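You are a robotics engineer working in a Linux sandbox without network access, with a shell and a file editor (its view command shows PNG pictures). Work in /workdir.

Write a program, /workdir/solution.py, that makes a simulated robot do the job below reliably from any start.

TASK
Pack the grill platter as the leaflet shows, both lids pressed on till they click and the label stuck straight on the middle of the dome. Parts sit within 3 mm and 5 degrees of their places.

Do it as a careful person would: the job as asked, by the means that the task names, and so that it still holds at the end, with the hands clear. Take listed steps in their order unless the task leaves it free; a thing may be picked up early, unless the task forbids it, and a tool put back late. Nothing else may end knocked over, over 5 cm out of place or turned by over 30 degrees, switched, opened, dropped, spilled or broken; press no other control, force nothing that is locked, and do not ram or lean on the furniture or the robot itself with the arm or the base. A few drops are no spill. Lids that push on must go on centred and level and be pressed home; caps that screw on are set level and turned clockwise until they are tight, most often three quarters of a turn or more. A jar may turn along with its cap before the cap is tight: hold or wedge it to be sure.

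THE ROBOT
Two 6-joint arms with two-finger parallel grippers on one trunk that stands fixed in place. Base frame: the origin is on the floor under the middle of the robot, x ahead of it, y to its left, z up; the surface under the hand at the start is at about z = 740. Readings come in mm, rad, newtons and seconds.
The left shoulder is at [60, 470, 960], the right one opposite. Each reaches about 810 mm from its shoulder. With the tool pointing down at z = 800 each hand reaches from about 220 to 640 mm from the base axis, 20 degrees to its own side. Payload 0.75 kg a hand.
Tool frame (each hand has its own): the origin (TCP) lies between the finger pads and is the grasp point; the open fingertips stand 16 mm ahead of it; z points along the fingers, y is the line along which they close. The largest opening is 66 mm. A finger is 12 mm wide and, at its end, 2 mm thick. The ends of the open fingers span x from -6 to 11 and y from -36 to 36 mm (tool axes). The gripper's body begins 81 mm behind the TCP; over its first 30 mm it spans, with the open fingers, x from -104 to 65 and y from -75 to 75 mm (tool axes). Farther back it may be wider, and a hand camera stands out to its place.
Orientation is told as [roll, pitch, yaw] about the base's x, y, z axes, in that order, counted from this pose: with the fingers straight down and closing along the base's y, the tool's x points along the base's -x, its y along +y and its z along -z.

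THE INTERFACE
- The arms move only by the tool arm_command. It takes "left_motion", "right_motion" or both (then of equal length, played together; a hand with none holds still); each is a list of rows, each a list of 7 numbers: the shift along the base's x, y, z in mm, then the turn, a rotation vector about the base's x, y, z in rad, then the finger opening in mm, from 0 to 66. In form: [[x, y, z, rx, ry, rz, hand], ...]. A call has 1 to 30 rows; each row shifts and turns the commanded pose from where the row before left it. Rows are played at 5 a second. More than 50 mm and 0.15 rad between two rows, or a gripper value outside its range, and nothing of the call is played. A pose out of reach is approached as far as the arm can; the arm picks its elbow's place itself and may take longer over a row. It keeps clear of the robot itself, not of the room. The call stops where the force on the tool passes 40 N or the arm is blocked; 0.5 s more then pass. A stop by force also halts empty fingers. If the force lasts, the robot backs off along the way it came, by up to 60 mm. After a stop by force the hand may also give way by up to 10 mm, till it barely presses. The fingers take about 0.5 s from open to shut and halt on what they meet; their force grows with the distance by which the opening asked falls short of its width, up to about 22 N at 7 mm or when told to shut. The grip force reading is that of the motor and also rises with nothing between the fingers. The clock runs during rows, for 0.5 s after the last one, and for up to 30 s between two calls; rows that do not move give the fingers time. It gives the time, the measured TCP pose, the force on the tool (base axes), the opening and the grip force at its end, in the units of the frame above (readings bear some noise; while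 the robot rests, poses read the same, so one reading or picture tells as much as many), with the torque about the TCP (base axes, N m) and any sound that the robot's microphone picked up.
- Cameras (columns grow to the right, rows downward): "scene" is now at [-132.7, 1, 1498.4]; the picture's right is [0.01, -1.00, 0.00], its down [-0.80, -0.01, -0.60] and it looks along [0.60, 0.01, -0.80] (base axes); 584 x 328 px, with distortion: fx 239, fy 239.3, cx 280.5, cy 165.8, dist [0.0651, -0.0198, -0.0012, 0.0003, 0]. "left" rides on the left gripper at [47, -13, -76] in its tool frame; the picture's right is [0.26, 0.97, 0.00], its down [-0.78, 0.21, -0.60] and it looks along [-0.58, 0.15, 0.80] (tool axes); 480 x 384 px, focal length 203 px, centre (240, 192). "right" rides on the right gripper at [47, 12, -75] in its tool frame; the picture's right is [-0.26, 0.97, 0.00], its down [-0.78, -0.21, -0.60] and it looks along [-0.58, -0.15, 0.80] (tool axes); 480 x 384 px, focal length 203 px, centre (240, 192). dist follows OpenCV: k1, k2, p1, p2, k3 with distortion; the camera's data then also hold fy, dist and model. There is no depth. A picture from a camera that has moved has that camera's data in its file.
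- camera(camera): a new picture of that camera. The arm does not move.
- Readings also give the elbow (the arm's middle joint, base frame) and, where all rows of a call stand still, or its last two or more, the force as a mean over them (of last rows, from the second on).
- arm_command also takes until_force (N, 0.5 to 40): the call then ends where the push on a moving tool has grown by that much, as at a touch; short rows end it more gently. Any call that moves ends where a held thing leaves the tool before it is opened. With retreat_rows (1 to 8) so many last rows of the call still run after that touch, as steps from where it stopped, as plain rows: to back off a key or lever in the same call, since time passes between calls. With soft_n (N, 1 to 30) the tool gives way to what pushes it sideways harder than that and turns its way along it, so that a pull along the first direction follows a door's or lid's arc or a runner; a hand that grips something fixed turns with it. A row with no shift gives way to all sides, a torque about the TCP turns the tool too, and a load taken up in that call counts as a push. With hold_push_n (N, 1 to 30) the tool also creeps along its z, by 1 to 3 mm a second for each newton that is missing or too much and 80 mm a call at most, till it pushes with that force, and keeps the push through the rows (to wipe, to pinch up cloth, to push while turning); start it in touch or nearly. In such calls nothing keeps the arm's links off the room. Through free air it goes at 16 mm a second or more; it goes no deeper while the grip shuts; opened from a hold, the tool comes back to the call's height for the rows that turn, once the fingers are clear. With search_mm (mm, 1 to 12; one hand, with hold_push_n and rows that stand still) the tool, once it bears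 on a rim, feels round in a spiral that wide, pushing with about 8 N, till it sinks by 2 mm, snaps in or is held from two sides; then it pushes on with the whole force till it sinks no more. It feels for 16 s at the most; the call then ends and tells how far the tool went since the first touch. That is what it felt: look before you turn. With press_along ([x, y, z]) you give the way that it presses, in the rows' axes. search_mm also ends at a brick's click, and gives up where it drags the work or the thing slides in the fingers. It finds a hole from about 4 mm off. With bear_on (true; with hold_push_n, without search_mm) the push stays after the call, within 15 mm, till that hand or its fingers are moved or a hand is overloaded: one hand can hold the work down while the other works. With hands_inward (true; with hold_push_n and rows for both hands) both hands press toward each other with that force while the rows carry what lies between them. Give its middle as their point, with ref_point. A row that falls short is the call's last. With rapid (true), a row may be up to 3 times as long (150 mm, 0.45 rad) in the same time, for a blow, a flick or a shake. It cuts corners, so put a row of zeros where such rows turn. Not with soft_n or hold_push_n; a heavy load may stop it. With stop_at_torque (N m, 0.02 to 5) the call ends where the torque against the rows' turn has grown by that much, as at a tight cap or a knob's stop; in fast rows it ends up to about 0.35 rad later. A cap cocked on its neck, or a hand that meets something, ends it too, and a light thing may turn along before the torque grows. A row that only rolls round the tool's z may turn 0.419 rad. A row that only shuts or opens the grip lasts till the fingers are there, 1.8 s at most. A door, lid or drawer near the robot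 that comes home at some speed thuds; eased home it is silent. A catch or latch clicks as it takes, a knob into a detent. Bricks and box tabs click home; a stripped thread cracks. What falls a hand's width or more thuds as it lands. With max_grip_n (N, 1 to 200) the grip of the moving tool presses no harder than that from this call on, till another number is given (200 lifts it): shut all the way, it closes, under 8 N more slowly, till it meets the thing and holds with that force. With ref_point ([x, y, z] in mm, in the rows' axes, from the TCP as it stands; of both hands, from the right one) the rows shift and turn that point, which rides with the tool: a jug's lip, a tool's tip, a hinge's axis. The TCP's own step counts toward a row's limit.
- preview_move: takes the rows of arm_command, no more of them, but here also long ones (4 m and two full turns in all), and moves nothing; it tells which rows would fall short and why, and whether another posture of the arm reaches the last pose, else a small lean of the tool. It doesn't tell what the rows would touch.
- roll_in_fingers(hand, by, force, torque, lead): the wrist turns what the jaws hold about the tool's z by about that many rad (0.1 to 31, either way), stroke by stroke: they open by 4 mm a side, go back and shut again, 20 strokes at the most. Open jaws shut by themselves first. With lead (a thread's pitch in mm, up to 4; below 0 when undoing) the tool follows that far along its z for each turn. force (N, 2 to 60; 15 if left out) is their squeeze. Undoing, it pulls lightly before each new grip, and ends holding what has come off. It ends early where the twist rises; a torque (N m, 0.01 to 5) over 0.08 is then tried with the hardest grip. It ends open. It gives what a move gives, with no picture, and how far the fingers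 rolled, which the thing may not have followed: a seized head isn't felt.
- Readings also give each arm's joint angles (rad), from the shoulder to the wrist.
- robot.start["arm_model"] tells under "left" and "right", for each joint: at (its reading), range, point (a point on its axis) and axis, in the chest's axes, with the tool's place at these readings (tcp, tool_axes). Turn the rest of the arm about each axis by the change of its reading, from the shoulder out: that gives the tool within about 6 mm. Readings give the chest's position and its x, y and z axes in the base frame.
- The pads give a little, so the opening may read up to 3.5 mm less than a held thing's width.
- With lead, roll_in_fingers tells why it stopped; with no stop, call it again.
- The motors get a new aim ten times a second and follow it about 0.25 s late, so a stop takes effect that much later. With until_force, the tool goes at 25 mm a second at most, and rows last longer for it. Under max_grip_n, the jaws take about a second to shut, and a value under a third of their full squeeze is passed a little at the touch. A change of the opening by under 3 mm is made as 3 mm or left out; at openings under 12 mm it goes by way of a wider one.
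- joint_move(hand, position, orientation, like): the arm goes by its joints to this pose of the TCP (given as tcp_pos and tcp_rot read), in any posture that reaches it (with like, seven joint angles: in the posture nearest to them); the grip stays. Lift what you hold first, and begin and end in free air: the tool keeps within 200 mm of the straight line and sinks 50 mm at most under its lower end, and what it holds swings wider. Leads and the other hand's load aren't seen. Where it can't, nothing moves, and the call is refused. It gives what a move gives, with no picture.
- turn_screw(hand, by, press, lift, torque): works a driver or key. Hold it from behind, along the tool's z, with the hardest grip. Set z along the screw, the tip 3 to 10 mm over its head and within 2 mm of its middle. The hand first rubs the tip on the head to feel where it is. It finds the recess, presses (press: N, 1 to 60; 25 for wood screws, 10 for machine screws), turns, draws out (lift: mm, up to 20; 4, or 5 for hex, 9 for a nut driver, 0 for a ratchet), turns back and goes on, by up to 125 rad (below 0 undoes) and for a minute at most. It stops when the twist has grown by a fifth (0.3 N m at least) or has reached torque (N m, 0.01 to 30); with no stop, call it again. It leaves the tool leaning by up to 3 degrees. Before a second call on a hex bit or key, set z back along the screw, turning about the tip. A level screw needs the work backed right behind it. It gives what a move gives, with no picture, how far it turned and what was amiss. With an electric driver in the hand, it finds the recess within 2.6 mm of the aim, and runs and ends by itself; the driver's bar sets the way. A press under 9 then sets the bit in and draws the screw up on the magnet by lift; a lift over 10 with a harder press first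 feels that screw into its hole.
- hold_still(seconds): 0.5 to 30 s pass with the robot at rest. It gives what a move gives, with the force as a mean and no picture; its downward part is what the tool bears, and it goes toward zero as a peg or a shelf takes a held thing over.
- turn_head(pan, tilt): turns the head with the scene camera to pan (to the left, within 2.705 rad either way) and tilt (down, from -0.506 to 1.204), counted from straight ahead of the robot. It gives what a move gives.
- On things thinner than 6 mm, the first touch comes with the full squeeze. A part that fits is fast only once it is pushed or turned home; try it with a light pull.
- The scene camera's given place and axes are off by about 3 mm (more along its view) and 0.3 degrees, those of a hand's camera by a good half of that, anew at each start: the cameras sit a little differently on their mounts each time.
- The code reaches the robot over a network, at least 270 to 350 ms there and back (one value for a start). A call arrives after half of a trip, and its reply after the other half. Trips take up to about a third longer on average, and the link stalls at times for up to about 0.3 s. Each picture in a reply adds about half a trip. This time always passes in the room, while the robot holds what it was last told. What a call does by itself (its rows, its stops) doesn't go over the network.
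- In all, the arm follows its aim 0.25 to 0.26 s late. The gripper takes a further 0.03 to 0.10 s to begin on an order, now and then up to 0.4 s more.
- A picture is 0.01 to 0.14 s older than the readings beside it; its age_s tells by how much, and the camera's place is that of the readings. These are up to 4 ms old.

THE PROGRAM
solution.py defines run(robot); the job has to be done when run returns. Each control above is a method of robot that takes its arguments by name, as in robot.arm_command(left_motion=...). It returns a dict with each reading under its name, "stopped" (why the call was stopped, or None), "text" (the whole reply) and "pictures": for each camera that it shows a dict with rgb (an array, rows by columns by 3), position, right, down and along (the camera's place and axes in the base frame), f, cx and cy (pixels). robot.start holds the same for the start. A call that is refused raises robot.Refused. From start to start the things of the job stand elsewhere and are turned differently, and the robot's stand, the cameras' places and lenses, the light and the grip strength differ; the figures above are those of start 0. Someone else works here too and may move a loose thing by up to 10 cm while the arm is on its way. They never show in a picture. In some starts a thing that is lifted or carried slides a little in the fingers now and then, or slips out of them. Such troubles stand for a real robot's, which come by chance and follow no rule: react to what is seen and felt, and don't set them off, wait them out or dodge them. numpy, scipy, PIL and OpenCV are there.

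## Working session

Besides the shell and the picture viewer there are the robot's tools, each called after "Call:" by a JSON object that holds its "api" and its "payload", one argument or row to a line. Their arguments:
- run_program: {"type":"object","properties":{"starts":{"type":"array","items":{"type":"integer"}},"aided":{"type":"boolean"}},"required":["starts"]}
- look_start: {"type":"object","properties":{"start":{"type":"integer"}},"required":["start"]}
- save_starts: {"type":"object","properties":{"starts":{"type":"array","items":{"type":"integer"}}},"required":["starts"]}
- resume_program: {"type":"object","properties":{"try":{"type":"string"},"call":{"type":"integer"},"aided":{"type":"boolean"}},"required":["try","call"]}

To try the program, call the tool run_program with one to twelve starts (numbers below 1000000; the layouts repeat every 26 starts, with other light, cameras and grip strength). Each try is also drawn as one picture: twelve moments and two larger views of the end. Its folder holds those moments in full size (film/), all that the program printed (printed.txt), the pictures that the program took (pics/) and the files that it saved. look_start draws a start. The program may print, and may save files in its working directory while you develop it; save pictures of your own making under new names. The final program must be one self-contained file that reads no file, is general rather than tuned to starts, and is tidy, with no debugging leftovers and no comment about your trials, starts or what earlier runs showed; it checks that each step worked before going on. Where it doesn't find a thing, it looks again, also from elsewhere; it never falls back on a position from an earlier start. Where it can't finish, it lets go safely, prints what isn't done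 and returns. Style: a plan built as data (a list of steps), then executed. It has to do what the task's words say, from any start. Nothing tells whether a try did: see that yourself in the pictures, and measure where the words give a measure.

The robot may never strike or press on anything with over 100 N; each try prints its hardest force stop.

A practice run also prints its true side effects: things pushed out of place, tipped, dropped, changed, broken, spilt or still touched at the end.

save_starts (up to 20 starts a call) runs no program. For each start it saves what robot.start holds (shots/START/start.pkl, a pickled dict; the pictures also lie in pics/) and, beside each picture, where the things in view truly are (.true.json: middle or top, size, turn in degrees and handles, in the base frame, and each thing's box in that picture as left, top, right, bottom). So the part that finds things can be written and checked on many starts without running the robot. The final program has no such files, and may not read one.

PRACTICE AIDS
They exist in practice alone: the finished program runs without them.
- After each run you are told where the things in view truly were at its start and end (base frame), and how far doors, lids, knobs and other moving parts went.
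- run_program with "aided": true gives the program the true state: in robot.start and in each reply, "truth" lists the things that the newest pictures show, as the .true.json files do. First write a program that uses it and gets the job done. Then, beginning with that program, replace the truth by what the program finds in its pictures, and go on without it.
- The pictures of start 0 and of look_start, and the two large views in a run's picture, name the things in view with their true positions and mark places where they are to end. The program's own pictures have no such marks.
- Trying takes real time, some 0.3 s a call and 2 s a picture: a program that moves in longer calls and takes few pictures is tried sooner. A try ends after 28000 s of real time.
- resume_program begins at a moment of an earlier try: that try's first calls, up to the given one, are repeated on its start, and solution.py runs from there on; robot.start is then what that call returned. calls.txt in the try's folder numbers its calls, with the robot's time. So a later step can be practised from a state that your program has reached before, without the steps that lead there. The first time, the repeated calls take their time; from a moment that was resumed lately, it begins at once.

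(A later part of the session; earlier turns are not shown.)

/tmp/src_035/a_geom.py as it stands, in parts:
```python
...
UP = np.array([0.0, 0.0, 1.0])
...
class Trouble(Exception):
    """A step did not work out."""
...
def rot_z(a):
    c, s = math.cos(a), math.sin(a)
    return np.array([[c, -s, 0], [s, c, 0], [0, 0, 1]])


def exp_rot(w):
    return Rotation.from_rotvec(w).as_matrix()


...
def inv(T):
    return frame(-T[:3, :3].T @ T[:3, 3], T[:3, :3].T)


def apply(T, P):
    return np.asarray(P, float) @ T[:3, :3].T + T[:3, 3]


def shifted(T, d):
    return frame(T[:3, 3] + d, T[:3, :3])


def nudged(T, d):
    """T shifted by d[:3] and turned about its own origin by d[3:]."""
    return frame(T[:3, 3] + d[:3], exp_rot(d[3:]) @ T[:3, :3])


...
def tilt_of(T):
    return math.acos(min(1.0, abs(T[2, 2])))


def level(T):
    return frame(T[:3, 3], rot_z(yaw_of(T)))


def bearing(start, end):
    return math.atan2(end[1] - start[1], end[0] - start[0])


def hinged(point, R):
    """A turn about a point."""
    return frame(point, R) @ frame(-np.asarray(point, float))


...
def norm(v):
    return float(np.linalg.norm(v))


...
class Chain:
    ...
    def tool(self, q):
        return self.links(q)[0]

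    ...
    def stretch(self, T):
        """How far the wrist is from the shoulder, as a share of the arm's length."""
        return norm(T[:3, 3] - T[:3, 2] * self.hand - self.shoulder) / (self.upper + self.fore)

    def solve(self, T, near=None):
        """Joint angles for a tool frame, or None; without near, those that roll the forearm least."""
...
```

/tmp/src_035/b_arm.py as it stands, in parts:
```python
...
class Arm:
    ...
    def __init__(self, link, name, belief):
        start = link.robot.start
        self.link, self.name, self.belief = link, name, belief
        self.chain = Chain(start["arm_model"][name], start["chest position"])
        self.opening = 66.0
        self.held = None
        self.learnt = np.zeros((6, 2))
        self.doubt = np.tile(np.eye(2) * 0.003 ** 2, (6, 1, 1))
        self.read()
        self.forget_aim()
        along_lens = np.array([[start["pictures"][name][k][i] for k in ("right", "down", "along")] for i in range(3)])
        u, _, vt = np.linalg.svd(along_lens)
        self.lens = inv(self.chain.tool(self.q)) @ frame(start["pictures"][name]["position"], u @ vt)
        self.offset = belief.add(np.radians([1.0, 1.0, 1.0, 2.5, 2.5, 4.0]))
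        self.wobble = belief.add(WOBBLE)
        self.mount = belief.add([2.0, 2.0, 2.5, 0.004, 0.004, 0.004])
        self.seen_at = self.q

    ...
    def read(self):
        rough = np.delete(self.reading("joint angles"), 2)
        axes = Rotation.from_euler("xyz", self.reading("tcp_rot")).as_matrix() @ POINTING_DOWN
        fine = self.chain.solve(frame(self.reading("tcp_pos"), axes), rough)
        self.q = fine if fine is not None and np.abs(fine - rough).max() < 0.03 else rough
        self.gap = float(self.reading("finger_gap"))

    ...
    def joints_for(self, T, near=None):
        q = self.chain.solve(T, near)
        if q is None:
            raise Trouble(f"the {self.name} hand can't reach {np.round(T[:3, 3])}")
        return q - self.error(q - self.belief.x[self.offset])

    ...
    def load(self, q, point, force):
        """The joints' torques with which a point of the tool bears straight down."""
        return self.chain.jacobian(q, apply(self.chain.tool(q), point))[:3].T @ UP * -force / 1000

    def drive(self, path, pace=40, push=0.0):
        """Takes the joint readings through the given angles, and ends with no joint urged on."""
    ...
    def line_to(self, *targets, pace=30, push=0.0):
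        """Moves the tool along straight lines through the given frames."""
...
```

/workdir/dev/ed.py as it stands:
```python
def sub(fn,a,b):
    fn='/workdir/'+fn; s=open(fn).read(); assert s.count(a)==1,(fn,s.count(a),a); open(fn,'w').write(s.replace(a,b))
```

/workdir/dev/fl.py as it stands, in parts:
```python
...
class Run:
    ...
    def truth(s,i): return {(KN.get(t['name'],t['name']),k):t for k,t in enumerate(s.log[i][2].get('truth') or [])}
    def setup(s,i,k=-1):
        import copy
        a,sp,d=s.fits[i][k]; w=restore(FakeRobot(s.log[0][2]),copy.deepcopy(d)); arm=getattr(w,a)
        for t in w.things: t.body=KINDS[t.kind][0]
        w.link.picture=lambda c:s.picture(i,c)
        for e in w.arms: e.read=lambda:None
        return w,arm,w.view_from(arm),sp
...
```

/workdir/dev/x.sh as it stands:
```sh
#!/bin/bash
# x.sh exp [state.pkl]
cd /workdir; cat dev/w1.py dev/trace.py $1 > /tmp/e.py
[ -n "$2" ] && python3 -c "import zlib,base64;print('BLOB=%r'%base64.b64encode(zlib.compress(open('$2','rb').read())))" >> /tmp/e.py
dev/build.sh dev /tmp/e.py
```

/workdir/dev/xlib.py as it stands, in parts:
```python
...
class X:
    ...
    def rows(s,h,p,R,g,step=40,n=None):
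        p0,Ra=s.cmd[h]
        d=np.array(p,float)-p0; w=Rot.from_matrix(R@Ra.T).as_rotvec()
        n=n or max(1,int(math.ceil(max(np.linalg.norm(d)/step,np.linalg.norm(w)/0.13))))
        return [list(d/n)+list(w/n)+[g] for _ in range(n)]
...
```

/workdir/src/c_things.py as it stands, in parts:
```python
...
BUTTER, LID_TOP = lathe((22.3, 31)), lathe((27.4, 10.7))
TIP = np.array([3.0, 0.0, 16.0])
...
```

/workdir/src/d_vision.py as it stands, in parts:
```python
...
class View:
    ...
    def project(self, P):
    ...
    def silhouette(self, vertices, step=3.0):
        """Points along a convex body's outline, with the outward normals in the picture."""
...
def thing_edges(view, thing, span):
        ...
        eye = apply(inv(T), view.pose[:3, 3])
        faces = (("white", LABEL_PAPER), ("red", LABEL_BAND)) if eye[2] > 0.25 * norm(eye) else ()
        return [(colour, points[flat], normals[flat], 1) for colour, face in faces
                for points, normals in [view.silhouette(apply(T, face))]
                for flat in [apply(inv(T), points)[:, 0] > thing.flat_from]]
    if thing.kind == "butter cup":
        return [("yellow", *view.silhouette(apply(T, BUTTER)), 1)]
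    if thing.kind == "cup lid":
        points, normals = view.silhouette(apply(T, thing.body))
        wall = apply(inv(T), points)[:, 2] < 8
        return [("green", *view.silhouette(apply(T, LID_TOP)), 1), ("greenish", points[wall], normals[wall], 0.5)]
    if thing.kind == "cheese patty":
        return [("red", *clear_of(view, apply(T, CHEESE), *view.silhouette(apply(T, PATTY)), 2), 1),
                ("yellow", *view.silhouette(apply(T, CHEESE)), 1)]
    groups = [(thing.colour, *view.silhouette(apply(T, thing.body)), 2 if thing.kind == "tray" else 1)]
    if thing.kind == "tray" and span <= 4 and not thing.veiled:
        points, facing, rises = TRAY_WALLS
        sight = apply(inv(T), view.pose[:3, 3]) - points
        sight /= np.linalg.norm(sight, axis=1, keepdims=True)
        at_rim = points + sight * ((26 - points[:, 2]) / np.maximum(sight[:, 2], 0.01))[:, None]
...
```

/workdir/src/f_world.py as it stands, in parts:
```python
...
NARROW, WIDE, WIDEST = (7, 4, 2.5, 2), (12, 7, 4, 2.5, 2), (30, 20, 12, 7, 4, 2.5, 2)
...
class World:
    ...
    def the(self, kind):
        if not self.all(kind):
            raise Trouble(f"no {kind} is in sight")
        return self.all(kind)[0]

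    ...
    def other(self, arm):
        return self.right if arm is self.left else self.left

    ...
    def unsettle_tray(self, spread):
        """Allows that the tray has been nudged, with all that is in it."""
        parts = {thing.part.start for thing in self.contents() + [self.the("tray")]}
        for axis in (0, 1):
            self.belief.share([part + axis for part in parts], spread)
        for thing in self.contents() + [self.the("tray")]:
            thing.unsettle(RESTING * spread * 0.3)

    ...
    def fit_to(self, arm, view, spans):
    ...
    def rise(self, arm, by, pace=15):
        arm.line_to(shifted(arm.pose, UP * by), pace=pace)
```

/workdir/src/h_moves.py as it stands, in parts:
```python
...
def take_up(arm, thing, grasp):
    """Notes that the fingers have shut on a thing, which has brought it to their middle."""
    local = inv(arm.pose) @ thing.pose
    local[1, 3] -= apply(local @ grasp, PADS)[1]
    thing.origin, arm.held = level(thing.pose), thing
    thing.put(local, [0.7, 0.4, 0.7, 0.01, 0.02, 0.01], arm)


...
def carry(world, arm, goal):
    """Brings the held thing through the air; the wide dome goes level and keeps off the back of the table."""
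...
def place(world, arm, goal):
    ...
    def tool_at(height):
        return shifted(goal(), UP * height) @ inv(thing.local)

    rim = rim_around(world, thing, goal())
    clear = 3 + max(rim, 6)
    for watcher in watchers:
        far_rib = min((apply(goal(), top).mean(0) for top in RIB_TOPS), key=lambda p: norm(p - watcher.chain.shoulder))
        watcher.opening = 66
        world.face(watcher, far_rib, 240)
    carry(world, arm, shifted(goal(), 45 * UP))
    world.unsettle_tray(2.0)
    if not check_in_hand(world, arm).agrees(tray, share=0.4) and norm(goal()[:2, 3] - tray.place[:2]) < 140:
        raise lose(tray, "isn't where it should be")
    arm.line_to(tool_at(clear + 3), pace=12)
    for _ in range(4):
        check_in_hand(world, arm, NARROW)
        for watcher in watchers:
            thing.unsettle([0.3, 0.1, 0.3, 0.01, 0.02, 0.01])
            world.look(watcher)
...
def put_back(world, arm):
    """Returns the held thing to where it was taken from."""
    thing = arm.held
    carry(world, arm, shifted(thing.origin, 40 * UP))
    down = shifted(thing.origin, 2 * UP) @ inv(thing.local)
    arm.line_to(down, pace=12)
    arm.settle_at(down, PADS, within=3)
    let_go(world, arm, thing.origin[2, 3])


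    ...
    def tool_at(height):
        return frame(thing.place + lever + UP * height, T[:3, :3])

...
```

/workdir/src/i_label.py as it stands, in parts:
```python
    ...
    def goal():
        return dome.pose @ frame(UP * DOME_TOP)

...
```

View /workdir/pics/m.png

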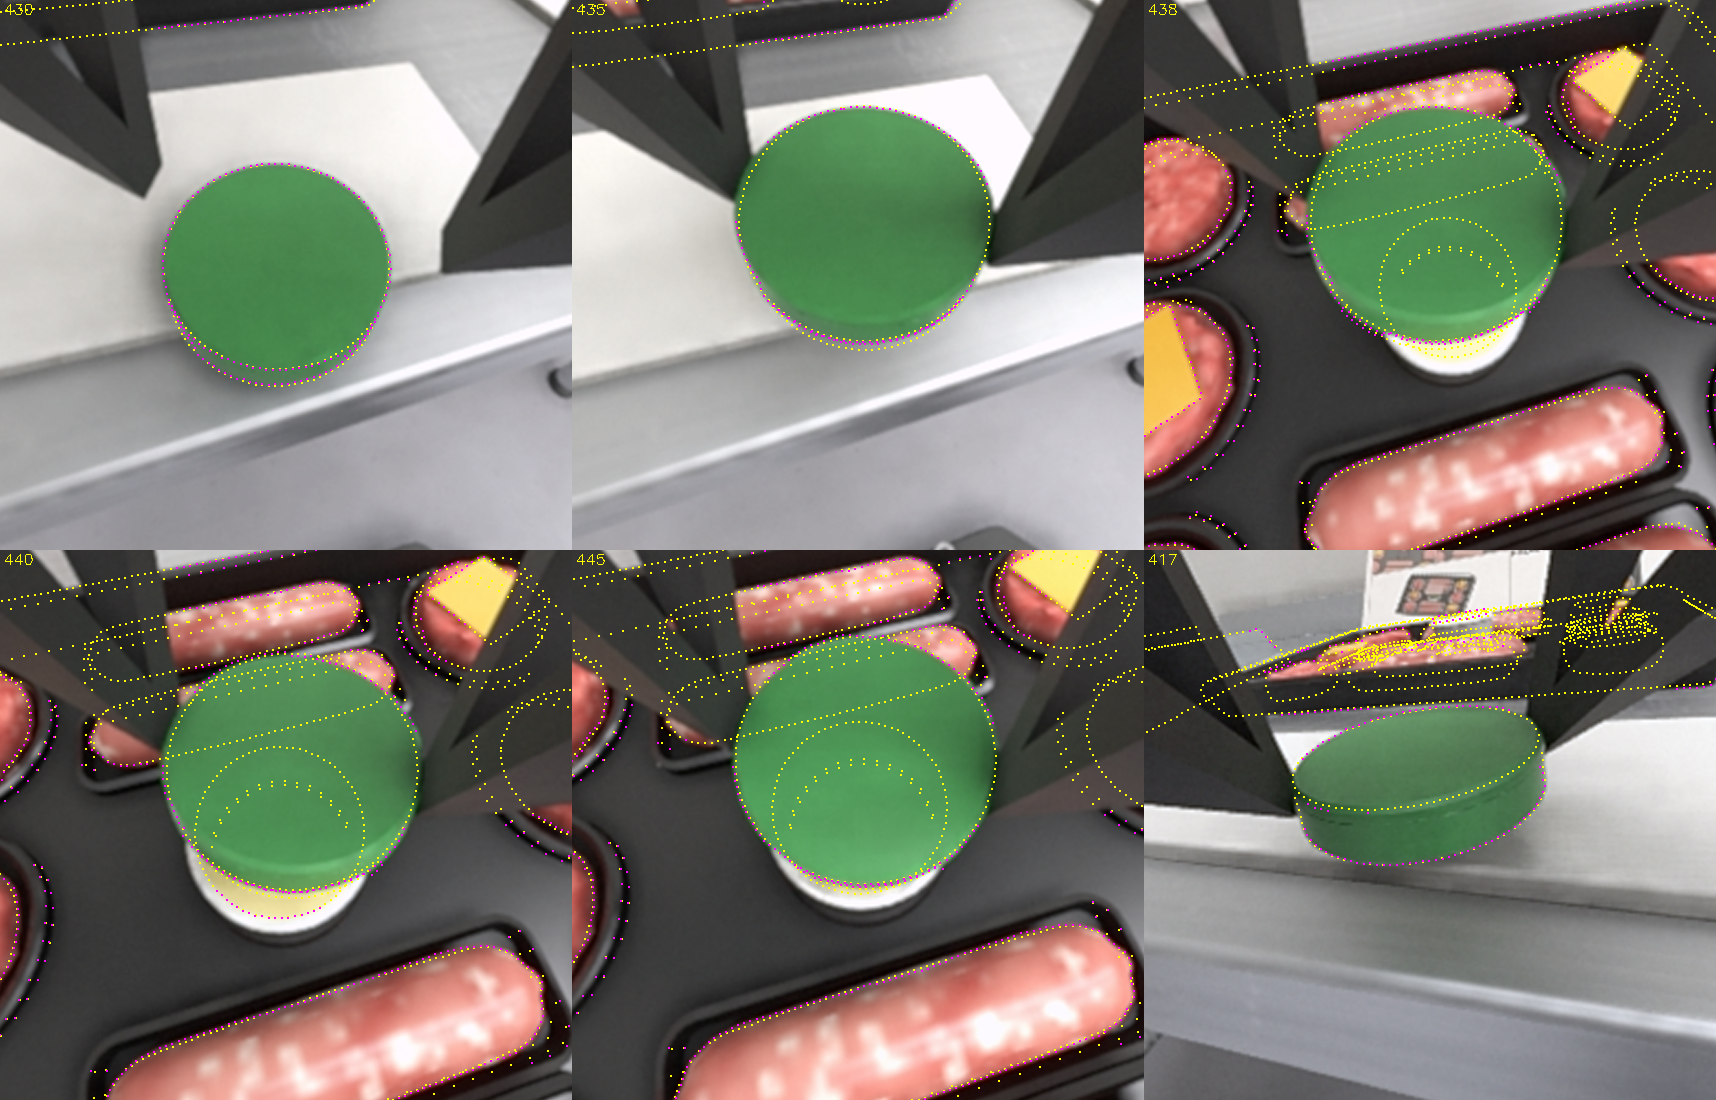

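```bash
cd /workdir && python3 - <<'E'
exec(open('dev/ed.py').read())
sub('src/d_vision.py','''        points, normals = view.silhouette(apply(T, thing.body))
        wall = apply(inv(T), points)[:, 2] < 8
        return [("green", *view.silhouette(apply(T, LID_TOP)), 1), ("greenish", points[wall], normals[wall], 0.5)]
''','''        # The lid's wall may be as green as its top or much darker: the two edges must not be taken for each other.
        top, outward = view.silhouette(apply(T, LID_TOP))
        wall = ((view.project(top - T[:3, 2] * 10.7)[0] - view.project(top)[0]) * outward).sum(1)
        distinct = (wall < 1) | (wall > span + 4)
        points, normals = view.silhouette(apply(T, thing.body))
        low = apply(inv(T), points)[:, 2] < 8
        return [("green", top[distinct], outward[distinct], 1), ("greenish", points[low], normals[low], 0.5)]
''')
sub('src/f_world.py','''        arm.line_to(shifted(arm.pose, UP * by), pace=pace)
''','''        """Lifts the fingertips straight up; at the end of the arm's reach the hand leans to get there."""
        T = shifted(arm.pose, UP * by)
        if arm.chain.stretch(T) < 0.985:
            return arm.line_to(T, pace=pace)
        lean = exp_rot(-0.03 * rot_z(bearing(arm.chain.shoulder, T[:3, 3]))[:, 1])
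        for _ in range(20):
            if arm.chain.stretch(T) > 0.97:
                T = hinged(apply(T, TIP), lean) @ T
        arm.drive([arm.joints_for(T, arm.q)], pace)
''')
sub('src/h_moves.py','''    thing.origin, arm.held = level(thing.pose), thing
''','''    thing.origin, arm.held, arm.took_at = level(thing.pose), thing, arm.pose
''')
sub('src/b_arm.py','        self.held = None\n','        self.held = self.took_at = None\n')
sub('src/h_moves.py','''    carry(world, arm, shifted(thing.origin, 40 * UP))
    down = shifted(thing.origin, 2 * UP) @ inv(thing.local)
''','''    lowest = apply(arm.took_at @ thing.local, thing.body)[:, 2].min()
    down = shifted(arm.took_at, UP * (thing.origin[2, 3] + 1 - lowest))
    carry(world, arm, shifted(down, 40 * UP) @ thing.local)
''')
sub('src/h_moves.py','''        return shifted(goal(), UP * height) @ inv(thing.local)
''','''        T = shifted(goal(), UP * height) @ inv(thing.local)
        if arm.chain.stretch(T) > 0.985:
            raise Trouble(f"the {thing.kind} has turned too far in the fingers")
        return T
''')
sub('src/h_moves.py','''    carry(world, arm, shifted(goal(), 45 * UP))
    world.unsettle_tray(2.0)''','''    carry(world, arm, tool_at(45) @ thing.local)
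    world.unsettle_tray(2.0)''')
E
cat > dev/l3.py <<'E'
# replay every look at the lid that is held or near: support and tilt against the truth
exec(open('/workdir/dev/fl.py').read())
import re
for r in sys.argv[1:]:
  for d in sorted(glob.glob('/workdir/runs/%s*'%r)):
    R=Run(d); out=[]
    for i in sorted(R.fits):
        a,sp,dd=R.fits[i][0]
        if not any(t[0]['kind']=='cup lid' and t[1] for t in dd['things']): continue
        w,arm,v,sp=R.setup(i,0); lid=w.the('cup lid'); t={k[0]:x for k,x in R.truth(i).items()}
        if lid.holder is not arm or 'cup lid' not in t: continue
        f=w.fit_to(arm,v,WIDE); out.append('%d:%d/%d %.0f(%d)'%(i,*f.support[lid],np.degrees(tilt_of(lid.pose)),t['cup lid']['tilt']))
    print(d.split('/')[-1],' '.join(out))
E
python3 dev/l3.py 038 037_start9 037_start10 037_start12
python3 - <<'E'
import pickle,numpy as np
np.set_printoptions(precision=3,suppress=True,linewidth=200)
log=pickle.load(open('/workdir/runs/038_start13/log.pkl','rb'))
for i in range(17,26):
    n,kw,r=log[i]; rows=np.array(kw.get('left_motion',[[0]*7]))
    if 'left_tcp_pos' in r: print(i,n,len(rows),rows[:,:3].sum(0),r['left_tcp_pos'],np.delete(r['left_joint angles'],2),r['left_contact_force'])
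E
```

```text
038_start11 375:92/117 0(0) 378:69/117 0(1) 380:84/118 2(0) 384:75/118 0(1)
038_start13 413:81/117 1(1) 415:81/117 1(0) 417:82/115 1(0) 419:88/116 1(1) 435:119/120 1(0) 438:92/121 9(11) 440:89/109 7(11) 445:92/96 3(2)
038_start14 311:85/123 1(0) 313:77/126 1(0) 315:89/124 2(0)
038_start15 404:124/129 0(0) 406:107/129 0(0) 408:113/130 0(0)
038_start16 338:116/121 0(1) 340:85/121 0(0) 342:97/123 1(0)
038_start17 346:111/131 1(0) 348:91/131 1(1) 350:114/129 1(1)
038_start7 333:108/134 2(1) 335:94/134 1(1) 337:119/134 1(1)
038_start8 333:96/121 0(0) 335:97/120 1(1) 337:98/121 1(1)
037_start9 369:72/139 0(0) 372:41/135 1(9) 374:39/119 1(8) 378:39/119 0(8) 394:99/99 11(12) 396:96/101 3(4) 398:100/100 2(4)
037_start10 385:109/142 1(0) 387:90/139 9(8) 389:39/135 0(9)
037_start12 307:104/119 0(0) 309:100/120 1(1) 311:101/120 2(1)
17 arm_command 4 [1.066 1.246 9.842] [353.0, -111.4, 846.3] [ 1.119  0.881  0.965 -0.063  0.812  0.159] [-3.5, 5.1, -0.1]
19 arm_command 10 [  1.338  -2.076 -45.784] [354.9, -113.2, 797.4] [ 1.117  0.972  0.958 -0.07   0.738  0.169] [-2.7, 5.7, -1.4]
21 arm_command 7 [ -0.201  -0.128 -25.245] [354.6, -113.2, 771.1] [ 1.117  1.023  0.942 -0.072  0.712  0.171] [1.9, -1.7, -1.2]
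22 arm_command 7 [ 0.706 -1.644  2.419] [355.7, -117.5, 781.5] [ 1.117  1.023  0.908 -0.061  0.745  0.159] [-3.5, 5.2, 0.5]
23 arm_command 7 [ 0.158  0.519 -0.971] [355.7, -117.0, 781.0] [ 1.117  1.023  0.908 -0.063  0.747  0.159] [-2.5, 4.9, 0.5]
24 arm_command 7 [-0.211  0.476 -1.045] [355.7, -116.6, 779.7] [ 1.117  1.025  0.913 -0.065  0.742  0.159] [-2.0, 4.8, -0.5]
25 arm_command 1 [0. 0. 0.] [355.8, -116.7, 779.8] [ 1.117  1.025  0.911 -0.065  0.742  0.159] [-2.5, 5.1, -0.1]
```

```bash
cd /workdir && cat > dev/q1.py <<'E'
exec(open('/workdir/dev/fl.py').read())
np.set_printoptions(formatter={'float':lambda v:'%7.4f'%v})
R=Run(sys.argv[1]); side=sys.argv[2]; lo,hi=map(int,sys.argv[3:5])
i0=max(i for i in R.fits if i<=lo); w,arm,v,sp=R.setup(i0,0); arm=getattr(w,side); q=arm.aim; T=arm.chain.tool(q)
print('learnt',arm.learnt.T)
for i in range(i0+1,hi):
    n,kw,r=R.log[i]
    if side+'_motion' not in kw: continue
    qs=[]
    for row in kw[side+'_motion']: T=nudged(T,np.array(row[:6])); q=arm.chain.solve(T,q); qs.append(q)
    m=np.delete(r[side+'_joint angles'],2); qs=np.array(qs)
    print(i,'elbow cmd',qs[:,2][np.r_[True,np.abs(np.diff(qs[:,2]))>1e-5]],'got %.3f'%m[2],'| sh cmd %.3f got %.3f'%(q[1],m[1]),r[side+'_contact_force'])
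E
python3 dev/q1.py 038_start13 left 9 45
```

```text
learnt [[-0.0061 -0.0047 -0.0015  0.0074  0.0014 -0.0095]
 [ 0.0018  0.0009  0.0011  0.0018 -0.0000  0.0012]]
9 elbow cmd [ 1.6304  1.6505  1.6779  1.7053  1.7327  1.7601  1.7875  1.8150  1.8424  1.8698  1.8973  1.9247  1.9522  1.9796  2.0071  2.0345  2.0620  2.0895  2.1170  2.1445  2.1720  2.1995  2.1924] got 2.204 | sh cmd -0.716 got -0.702 [0.8, 1.5, -1.0]
16 elbow cmd [ 2.1871  2.1389  2.0939  2.0490  2.0040  1.9591  1.9141  1.8692  1.8242  1.7793  1.7343  1.6894  1.6445  1.5995  1.5546  1.5097  1.4647  1.4198  1.3749  1.3300  1.2850  1.2401  1.1952
  1.1503  1.1053  1.0604  1.0155  0.9706  0.9257] got 0.974 | sh cmd 0.885 got 0.881 [-4.7, 9.7, 1.3]
17 elbow cmd [ 0.9257  0.9323] got 0.965 | sh cmd 0.865 got 0.881 [-3.5, 5.1, -0.1]
19 elbow cmd [ 0.9404  0.9544  0.9571  0.9572  0.9573  0.9472] got 0.958 | sh cmd 0.939 got 0.972 [-2.7, 5.7, -1.4]
21 elbow cmd [ 0.9472  0.9394] got 0.942 | sh cmd 0.986 got 1.023 [1.9, -1.7, -1.2]
22 elbow cmd [ 0.9285  0.8960  0.9096] got 0.908 | sh cmd 0.995 got 1.023 [-3.5, 5.2, 0.5]
23 elbow cmd [ 0.9188  0.9269  0.9154] got 0.908 | sh cmd 0.994 got 1.023 [-2.5, 4.9, 0.5]
24 elbow cmd [ 0.9263  0.9312  0.9176] got 0.913 | sh cmd 0.994 got 1.025 [-2.0, 4.8, -0.5]
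25 elbow cmd [ 0.9176] got 0.911 | sh cmd 0.994 got 1.025 [-2.5, 5.1, -0.1]
26 elbow cmd [ 0.9176  0.9026  0.8907  0.8834  0.8775  0.8690  0.8839] got 0.867 | sh cmd 0.918 got 0.960 [-3.2, 6.6, -1.4]
28 elbow cmd [ 0.8945  0.9202  0.9661  1.0121  1.0581  1.1041  1.1501  1.1961  1.2421  1.2881  1.3341  1.3801  1.4261  1.4721  1.5180  1.5640  1.6100  1.6561  1.7021  1.7481  1.7941  1.8401  1.8861
  1.9321  1.9781  2.0241  2.0701  2.1161  2.1621  2.2082] got 2.220 | sh cmd -0.731 got -0.716 [4.2, -1.2, 1.9]
29 elbow cmd [ 2.2082  2.1949] got 2.224 | sh cmd -0.716 got -0.716 [-0.6, -0.8, -3.0]
35 elbow cmd [ 2.1852  2.1356  2.0900  2.0444  1.9988  1.9532  1.9076  1.8620  1.8164  1.7708  1.7252  1.6796  1.6340  1.5884  1.5428  1.4972  1.4516  1.4060  1.3604  1.3148  1.2692  1.2237  1.1781
  1.1325  1.0869  1.0413  0.9957  0.9502  0.9046] got 0.908 | sh cmd 0.894 got 0.915 [-4.0, 9.0, 1.4]
36 elbow cmd [ 0.9046  0.9167] got 0.906 | sh cmd 0.870 got 0.915 [2.2, -4.3, -0.3]
38 elbow cmd [ 0.9248  0.9402  0.9662  0.9883  0.9782] got 0.984 | sh cmd 0.913 got 0.949 [0.1, 0.9, -0.8]
40 elbow cmd [ 0.9782  0.9780] got 0.972 | sh cmd 0.962 got 1.004 [-0.4, -0.8, 0.3]
41 elbow cmd [ 0.9819  0.9717] got 0.969 | sh cmd 0.964 got 1.004 [-3.5, 6.9, -0.5]
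42 elbow cmd [ 0.9861  0.9749] got 0.981 | sh cmd 0.964 got 1.004 [-1.6, 4.6, 0.0]
43 elbow cmd [ 0.9749] got 0.976 | sh cmd 0.964 got 1.004 [-0.2, 0.1, 0.0]
44 elbow cmd [ 0.9749  0.9729  0.9643  0.9606  0.9567  0.9675] got 0.956 | sh cmd 0.904 got 0.949 [0.6, -0.9, -1.7]
```

```bash
cd /workdir && python3 - <<'E'
import re,glob,numpy as np,pickle
n=0;bad=[]
for f in sorted(glob.glob('runs/03[578]*/trace.txt')):
    for l in open(f):
        m=re.match(r'\s+(\d+) ease \[(.*?)\] -> \[(.*?)\]',l)
        if m:
            a,b=(np.array(m[k].split(),float) for k in(2,3)); n+=1
            if np.linalg.norm(b)>5.5: bad.append((f.split('/')[1],m[1],a.tolist(),b.tolist()))
print(n,len(bad))
for b in bad: print(*b)
log=pickle.load(open('runs/038_start13/log.pkl','rb'))
for i in (16,17): print(log[i][2]['text'][-420:].replace('\n',' | '))
print([round(log[i][2]['t'],1) for i in (15,16,17,19,21,22,29,35,36) if 't' in log[i][2]])
E
grep -B12 -A8 TROUBLE runs/038_start17/trace.txt | cut -c1-150; grep -e SET -e DRAG -e went runs/038_start8/trace.txt | cut -c1-150
```

```text
2080 32
035_start1 200 [-0.8, 0.7, -33.3] [-2.2, 7.4, -0.8]
035_start1 348 [0.6, 0.0, -10.9] [-1.8, 1.8, -5.2]
035_start3 169 [-0.8, -0.1, -11.9] [-2.9, -0.8, -7.9]
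035_start4 230 [-0.5, -0.9, -31.0] [-3.4, -4.7, 0.2]
035_start5 154 [0.2, -1.0, 0.0] [-1.5, -2.3, -5.6]
035_start6 156 [-1.2, 1.7, -28.6] [-4.6, 5.3, -3.8]
037_start10 22 [-1.0, -1.3, 1.8] [-3.2, 3.3, -3.1]
037_start10 66 [-0.7, 1.5, -25.8] [-2.9, 4.7, -0.5]
037_start12 277 [-1.8, 0.0, -7.4] [-3.3, -0.7, -5.3]
037_start13 22 [0.6, 1.1, 2.4] [-1.7, 5.2, -8.0]
037_start13 23 [-1.7, 5.2, -8.0] [-1.5, 3.8, -6.4]
037_start13 24 [-1.5, 3.8, -6.4] [-1.8, 3.5, -6.2]
037_start14 237 [-3.3, -5.7, 0.0] [-2.0, -4.5, 3.5]
037_start14 239 [-1.5, -3.1, 0.0] [0.2, -3.9, 5.0]
037_start15 272 [-0.9, 0.3, -11.2] [-2.0, 0.8, -5.3]
037_start15 330 [-2.2, 0.4, -4.5] [-2.4, -2.6, -5.4]
037_start16 80 [-1.4, 0.6, -26.4] [-1.9, 5.4, 0.7]
037_start16 235 [2.0, 0.0, -25.1] [-1.0, 5.7, 0.6]
038_start11 45 [-1.1, -0.9, -22.0] [-1.5, 1.0, -6.7]
038_start13 22 [-0.4, 0.4, 2.8] [-1.4, 4.8, -7.6]
038_start13 23 [-1.4, 4.8, -7.6] [-1.4, 4.2, -7.1]
038_start13 24 [-1.4, 4.2, -7.1] [-1.4, 3.9, -5.8]
038_start13 441 [-6.0, 5.2, -15.6] [-7.4, 5.2, -22.3]
038_start13 442 [-7.4, 5.2, -22.3] [-3.7, 2.1, -7.6]
038_start13 443 [-3.7, 2.1, -7.6] [-8.6, 5.9, -27.6]
038_start13 444 [-8.6, 5.9, -27.6] [-1.7, 1.6, -6.1]
038_start13 446 [-3.7, 2.8, -13.1] [-1.6, 1.3, -13.5]
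038_start13 447 [-1.6, 1.3, -13.5] [-1.2, 0.9, -12.0]
038_start17 141 [-0.9, -1.6, 0.0] [-2.6, -3.2, -4.4]
038_start8 21 [-0.3, 1.3, -31.4] [-1.0, 1.2, -5.4]
038_start8 215 [-0.2, -0.0, -4.5] [-3.0, 1.4, -4.9]
038_start8 328 [-1.3, -0.6, -2.8] [-3.4, 1.5, -4.3]
3] | right_contact_force: [-0.5, -0.8, 0.6] | right_moment: [0.07, 0.08, 0.02] | right_finger_gap: 66.1 | right_gripper_force: 0.1 | right_joint angles: [-0.073, -0.7, 0.0, 2.194, 0.099, 1.375, -0.333] | right_elbow: [-88.1, -458.8, 1228.0] | left joints allow a turn about the tool's z of: [3.142, -2.793] | chest position: [0.1, 0.1, 960.0] | chest axes: [[1.0, 0.0, 0.0], [0.0, 1.0, 0.0], [0.0, 0.0, 1.0]] | head pan, tilt: [0.152, 0.85]
253] | right_contact_force: [0.0, -1.2, 1.0] | right_moment: [0.06, 0.05, 0.0] | right_finger_gap: 66.1 | right_gripper_force: 0.0 | right_joint angles: [-0.073, -0.7, 0.0, 2.194, 0.099, 1.375, -0.333] | right_elbow: [-88.1, -458.8, 1228.0] | left joints allow a turn about the tool's z of: [3.142, -2.793] | chest position: [0.1, 0.1, 960.0] | chest axes: [[1.0, 0.0, 0.0], [0.0, 1.0, 0.0], [0.0, 0.0, 1.0]] | head pan, tilt: [0.152, 0.85]
[56.6, 63.6, 65.2, 68.7, 71.6, 73.8, 92.1, 119.0, 120.6]
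    254 ease [  0.1  -0.9 -11.2] -> [  0.6  -0.5  -0.0] 0.7deg
  257 look l [ -0.1  -0.3  -0.0] [ -0.0  -0.0  -0.0] tra218/244
257 SET butter cup off [ -0.9   0.6  -0.0] truth [ -8.8   3.0] z[744.0, 776.0] yaw -100 tilt 0 | tray truth [ -8.7   3.6] 
257 STEP 12 close the butter cup t 593.8
257 DRAG right [498.0 -81.2 740.0] [-25.0  43.3   0.0] tilt 15
  261 look r [  0.2   0.6  -0.4] [  0.0  -0.0  -0.0] tra45/99 fee49/82 lab19/19 cup131/131 dom24/33
    263 ease [  0.5   0.8  -7.9] -> [  0.5   0.9   0.1] 0.6deg
    264 press 2.5 miss [  0.1   0.4   1.8] F [  0.0  -0.1   1.8] clicks 0 
  267 look r [  0.1   0.1  -0.5] [  0.0   0.0  -0.0] tra32/78 cup0/128 dom17/30
  267 look r [  0.1   0.1  -0.5] [  0.0   0.0  -0.0] tra32/78 cup0/122 dom17/30
  267 look r [  0.1   0.1  -0.5] [  0.0   0.0  -0.0] tra32/78 cup0/118 dom17/30
  267 look r [  0.1   0.1  -0.5] [  0.0   0.0  -0.0] tra32/78 cup0/117 dom17/30
TROUBLE the cup lid didn't follow the fingertips
   274 found cup lid [588.5 -122.8 740.0] 0 truth [ -4.5   3.8] z[740.0, 751.0] yaw -94 tilt 0
  277 look r [ -1.5   2.0   1.2] [  0.3   0.2  -0.1] tra0/22 lab223/230 cup91/92
  277 look r [ -1.6   2.0   1.3] [  0.3   0.2  -0.1] tra0/21 lab223/230 cup95/96
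  277 look r [ -1.7   2.0   1.3] [  0.3   0.2  -0.1] tra0/21 lab222/230 cup92/94
  278 look r [ -0.1  -0.0   0.0] [  0.0   0.1  -0.1] tra0/22 lab221/230 cup91/92
278 DRAG right [587.9 -122.4 740.0] [-68.9  57.9   0.0] tilt 27
  280 look r [  0.1   0.2   0.5] [  0.1  -0.0  -0.0] lab124/127 cup129/131
    282 ease [  0.0   0.7  -4.3] -> [ -2.3  -2.1  -4.0] 0.6deg
37 SET plain patty off [ -0.1  -1.3  -0.0] truth [ -7.7   2.9] z[744.0, 762.0] yaw -95 tilt 0 | tray truth [ -6.6   1.1] 
64 SET plain patty off [ -0.6   1.2   0.0] truth [ -4.8   1.1] z[744.0, 762.0] yaw 86 tilt 0 | tray truth [ -3.6   2.5] 
88 SET plain patty off [  0.6  -1.8  -0.0] truth [ -2.4   1.8] z[748.0, 766.0] yaw 87 tilt 0 | tray truth [ -5.0   3.3] 
109 SET plain patty off [  0.2   0.2  -0.0] truth [ -4.1   1.4] z[744.0, 762.0] yaw 87 tilt 0 | tray truth [ -4.7   1.8] 
130 SET cheese patty off [  0.0   0.1  -0.0] truth [ -7.0   2.7] z[744.0, 764.0] yaw -92 tilt 0 | tray truth [ -7.3   1.7] 
153 SET cheese patty off [  0.6  -0.6   0.0] truth [ -2.4   2.6] z[748.0, 768.0] yaw 87 tilt 0 | tray truth [ -5.1   2.8] 
174 SET cheese patty off [  0.8   0.2   0.0] truth [ -4.4   3.2] z[744.0, 764.0] yaw 88 tilt 0 | tray truth [ -5.6   2.6] 
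197 SET cheese patty off [ -0.1  -0.7   0.0] truth [ -3.4   1.7] z[744.0, 764.0] yaw -2 tilt 0 | tray truth [ -4.0   1.9] 
222 SET sausage off [ -0.9   0.3  -0.0] truth [ -3.4   4.3] z[744.0, 767.0] yaw -93 tilt 0 | tray truth [ -2.9   3.8] 
241 SET sausage off [  0.1  -0.3   0.0] truth [ -4.9   1.0] z[744.0, 767.0] yaw -93 tilt 0 | tray truth [ -4.2   1.1] 
259 SET sausage off [ -0.0  -0.4   0.0] truth [ -4.3   4.3] z[744.0, 767.0] yaw -93 tilt 0 | tray truth [ -3.7   3.5] 
276 SET sausage off [  0.4  -0.6   0.0] truth [ -5.2   0.8] z[744.0, 767.0] yaw -93 tilt 0 | tray truth [ -4.4   1.0] 
296 SET butter cup off [ -0.5   0.0   0.0] truth [ -5.8   3.6] z[744.0, 776.0] yaw -98 tilt 0 | tray truth [ -5.3   2.7] 
296 DRAG right [615.8 -37.6 740.0] [-84.6  30.8   0.0] tilt 37
   went [-74.6  27.3  -0.0] truth [ -2.2   3.3] z[740.0, 751.0] yaw -99 tilt 0
345 SET cup lid off [  0.6  -0.2   0.9] truth [ -5.2   2.3] z[769.0, 780.0] yaw -115 tilt 0 | tray truth [ -6.0   2.2] 
```

```bash
cd /workdir && dev/x.sh dev/none.py && wc -l solution.py src/* && python -c "import ast;ast.parse(open('solution.py').read())" && cat src/j_plan.py
```

```text
2319 solution.py
  2319 solution.py
   199 src/a_geom.py
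   267 src/b_arm.py
   180 src/c_things.py
   315 src/d_vision.py
   146 src/e_find.py
   268 src/f_world.py
   190 src/g_grasps.py
   310 src/h_moves.py
   192 src/i_label.py
   123 src/j_plan.py
  4509 total


# ---------------------------------------------------------------- the steps

def find_parts(world):
    """Finds everything with the head's camera, then sets each hand's camera right by looking at it."""
    world.survey()
    tray = world.the("tray")
    for arm, kind in ((world.left, "sausage"), (world.right, "cheese patty")):
        goods = np.mean([thing.place for thing in world.all(kind)], 0)
        world.look_at(arm, (goods + tray.place) / 2, 300, WIDEST)
        if not world.look_at(arm, (goods + tray.place) / 2, 200).agrees(tray):
            raise lose(tray, "isn't where it should be")
        world.rest(arm)


def pack(world, kind, pocket, tolerance=2.5):
    """Puts one thing of a kind into a pocket of the tray."""
    tray, contents = world.the("tray"), world.contents()

    def urgency(thing):
        if thing not in contents:
            return -1 if thing.holder else norm(thing.place - world.left.chain.shoulder) + 300
        away = {each: norm(apply(inv(tray.pose), thing.place)[:2] - each) for each in LEAFLET[kind]}
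        packed = min(away.values()) < min(6, away[pocket])
        return math.inf if packed else away[pocket]

    bring(world, min(world.all(kind), key=urgency), lambda: tray.pose @ frame((*pocket, TRAY_FLOOR)), tolerance)


def check_packing(world):
    """Looks over the packed tray from both sides, and sets right whatever has been knocked out of its place."""
    tray, meats = world.the("tray"), [thing for kind in MEATS for thing in world.all(kind)]
    for arm in world.arms:
        world.rest(world.other(arm))
        arm.opening = 66
        world.face(arm, tray.place + [0, 50 * arm.chain.side, 0], 240)
        world.unsettle_tray(1.0)
        fit = world.look(arm)
        for thing in meats:
            thing.lost |= fit.denies(thing) and fit.support[thing][1] > 30
    if world.wanting():
        world.survey()
    for kind in MEATS:
        for pocket in LEAFLET[kind]:
            pack(world, kind, pocket, 2.9)


def close(world, kind, under, seat, tolerance):
    """Puts a lid on and presses it home."""
    lid, base = world.the(kind), world.the(under)
    for anew in (False, True):
        bring(world, lid, lambda: base.pose @ seat, tolerance, anew)
        if press_home(world, lid):
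            return lid.fix_to(base, seat)
    raise Trouble(f"the {kind} didn't click")


PLAN = [
    ("find the parts", find_parts),
    *[("pack a plain patty", pack, "plain patty", pocket) for pocket in PLAIN_POCKETS],
    *[("pack a cheese patty", pack, "cheese patty", pocket) for pocket in CHEESE_POCKETS],
    *[("pack a sausage", pack, "sausage", pocket) for pocket in LONG_POCKETS],
    ("put the butter cup in the middle", pack, "butter cup", (0, 0)),
    ("close the butter cup", close, "cup lid", "butter cup", LID_SEAT, 3.5),
    ("check the packing", check_packing),
    ("close the dome", close, "dome", "tray", DOME_SEAT, 2.4),
    ("stick the label on", stick_label),
    ("smooth the label", smooth_label),
    ("check the label", check_label),
]


def free_hands(world):
    """Notes what has left the fingers, opens the empty ones and lifts the hands off the work."""
    for arm in world.arms:
        arm.grip(arm.opening)
        if arm.held and not still_holds(arm):
            thing, arm.held = arm.held, None
            thing.put(frame([*thing.place[:2], TABLE], rot_z(yaw_of(thing.pose))), RESTING * 10)
            # The dome stays where it falls; small things may bounce and have to be looked for.
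            thing.lost, thing.sight = thing.kind != "dome", UP
        if not arm.held and arm.opening < arm.gap - 5:
            arm.grip(arm.gap + 10, rows=2)
        room = room_around(apply(arm.pose, world.shell(arm, arm.gap)), world.blocks()).min()
        if room < 40:
            world.rise(arm, 55 - max(room, 0))


def attempt(world, name, action, *arguments, tries=6):
    """Carries out a step; after a mishap, takes stock and tries again."""
    for k in range(tries):
        try:
            if k:
                free_hands(world)
                world.survey()
            action(world, *arguments)
            return True
        except (Trouble, world.link.robot.Refused) as trouble:
            print(f"Trying to {name}: {trouble}")
    return False


def withdraw(world):
    """Sets down whatever is still held and takes the hands away."""
    if any(arm.held for arm in world.arms) or world.wanting():
        free_hands(world)
    for arm in world.arms:
        if arm.held:
            (leave_label if arm.held.kind == "label" else put_back)(world, arm)
        world.rest(arm)


def run(robot):
    world = World(robot)
    left_to_do = list(PLAN)
    while left_to_do and attempt(world, *left_to_do[0]):
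        left_to_do.pop(0)
    try:
        withdraw(world)
    except (Trouble, robot.Refused) as trouble:
        print(f"The hands couldn't be taken away: {trouble}")
    print("Not done: " + "; ".join(step[0] for step in left_to_do) if left_to_do else "The platter is packed.")
```

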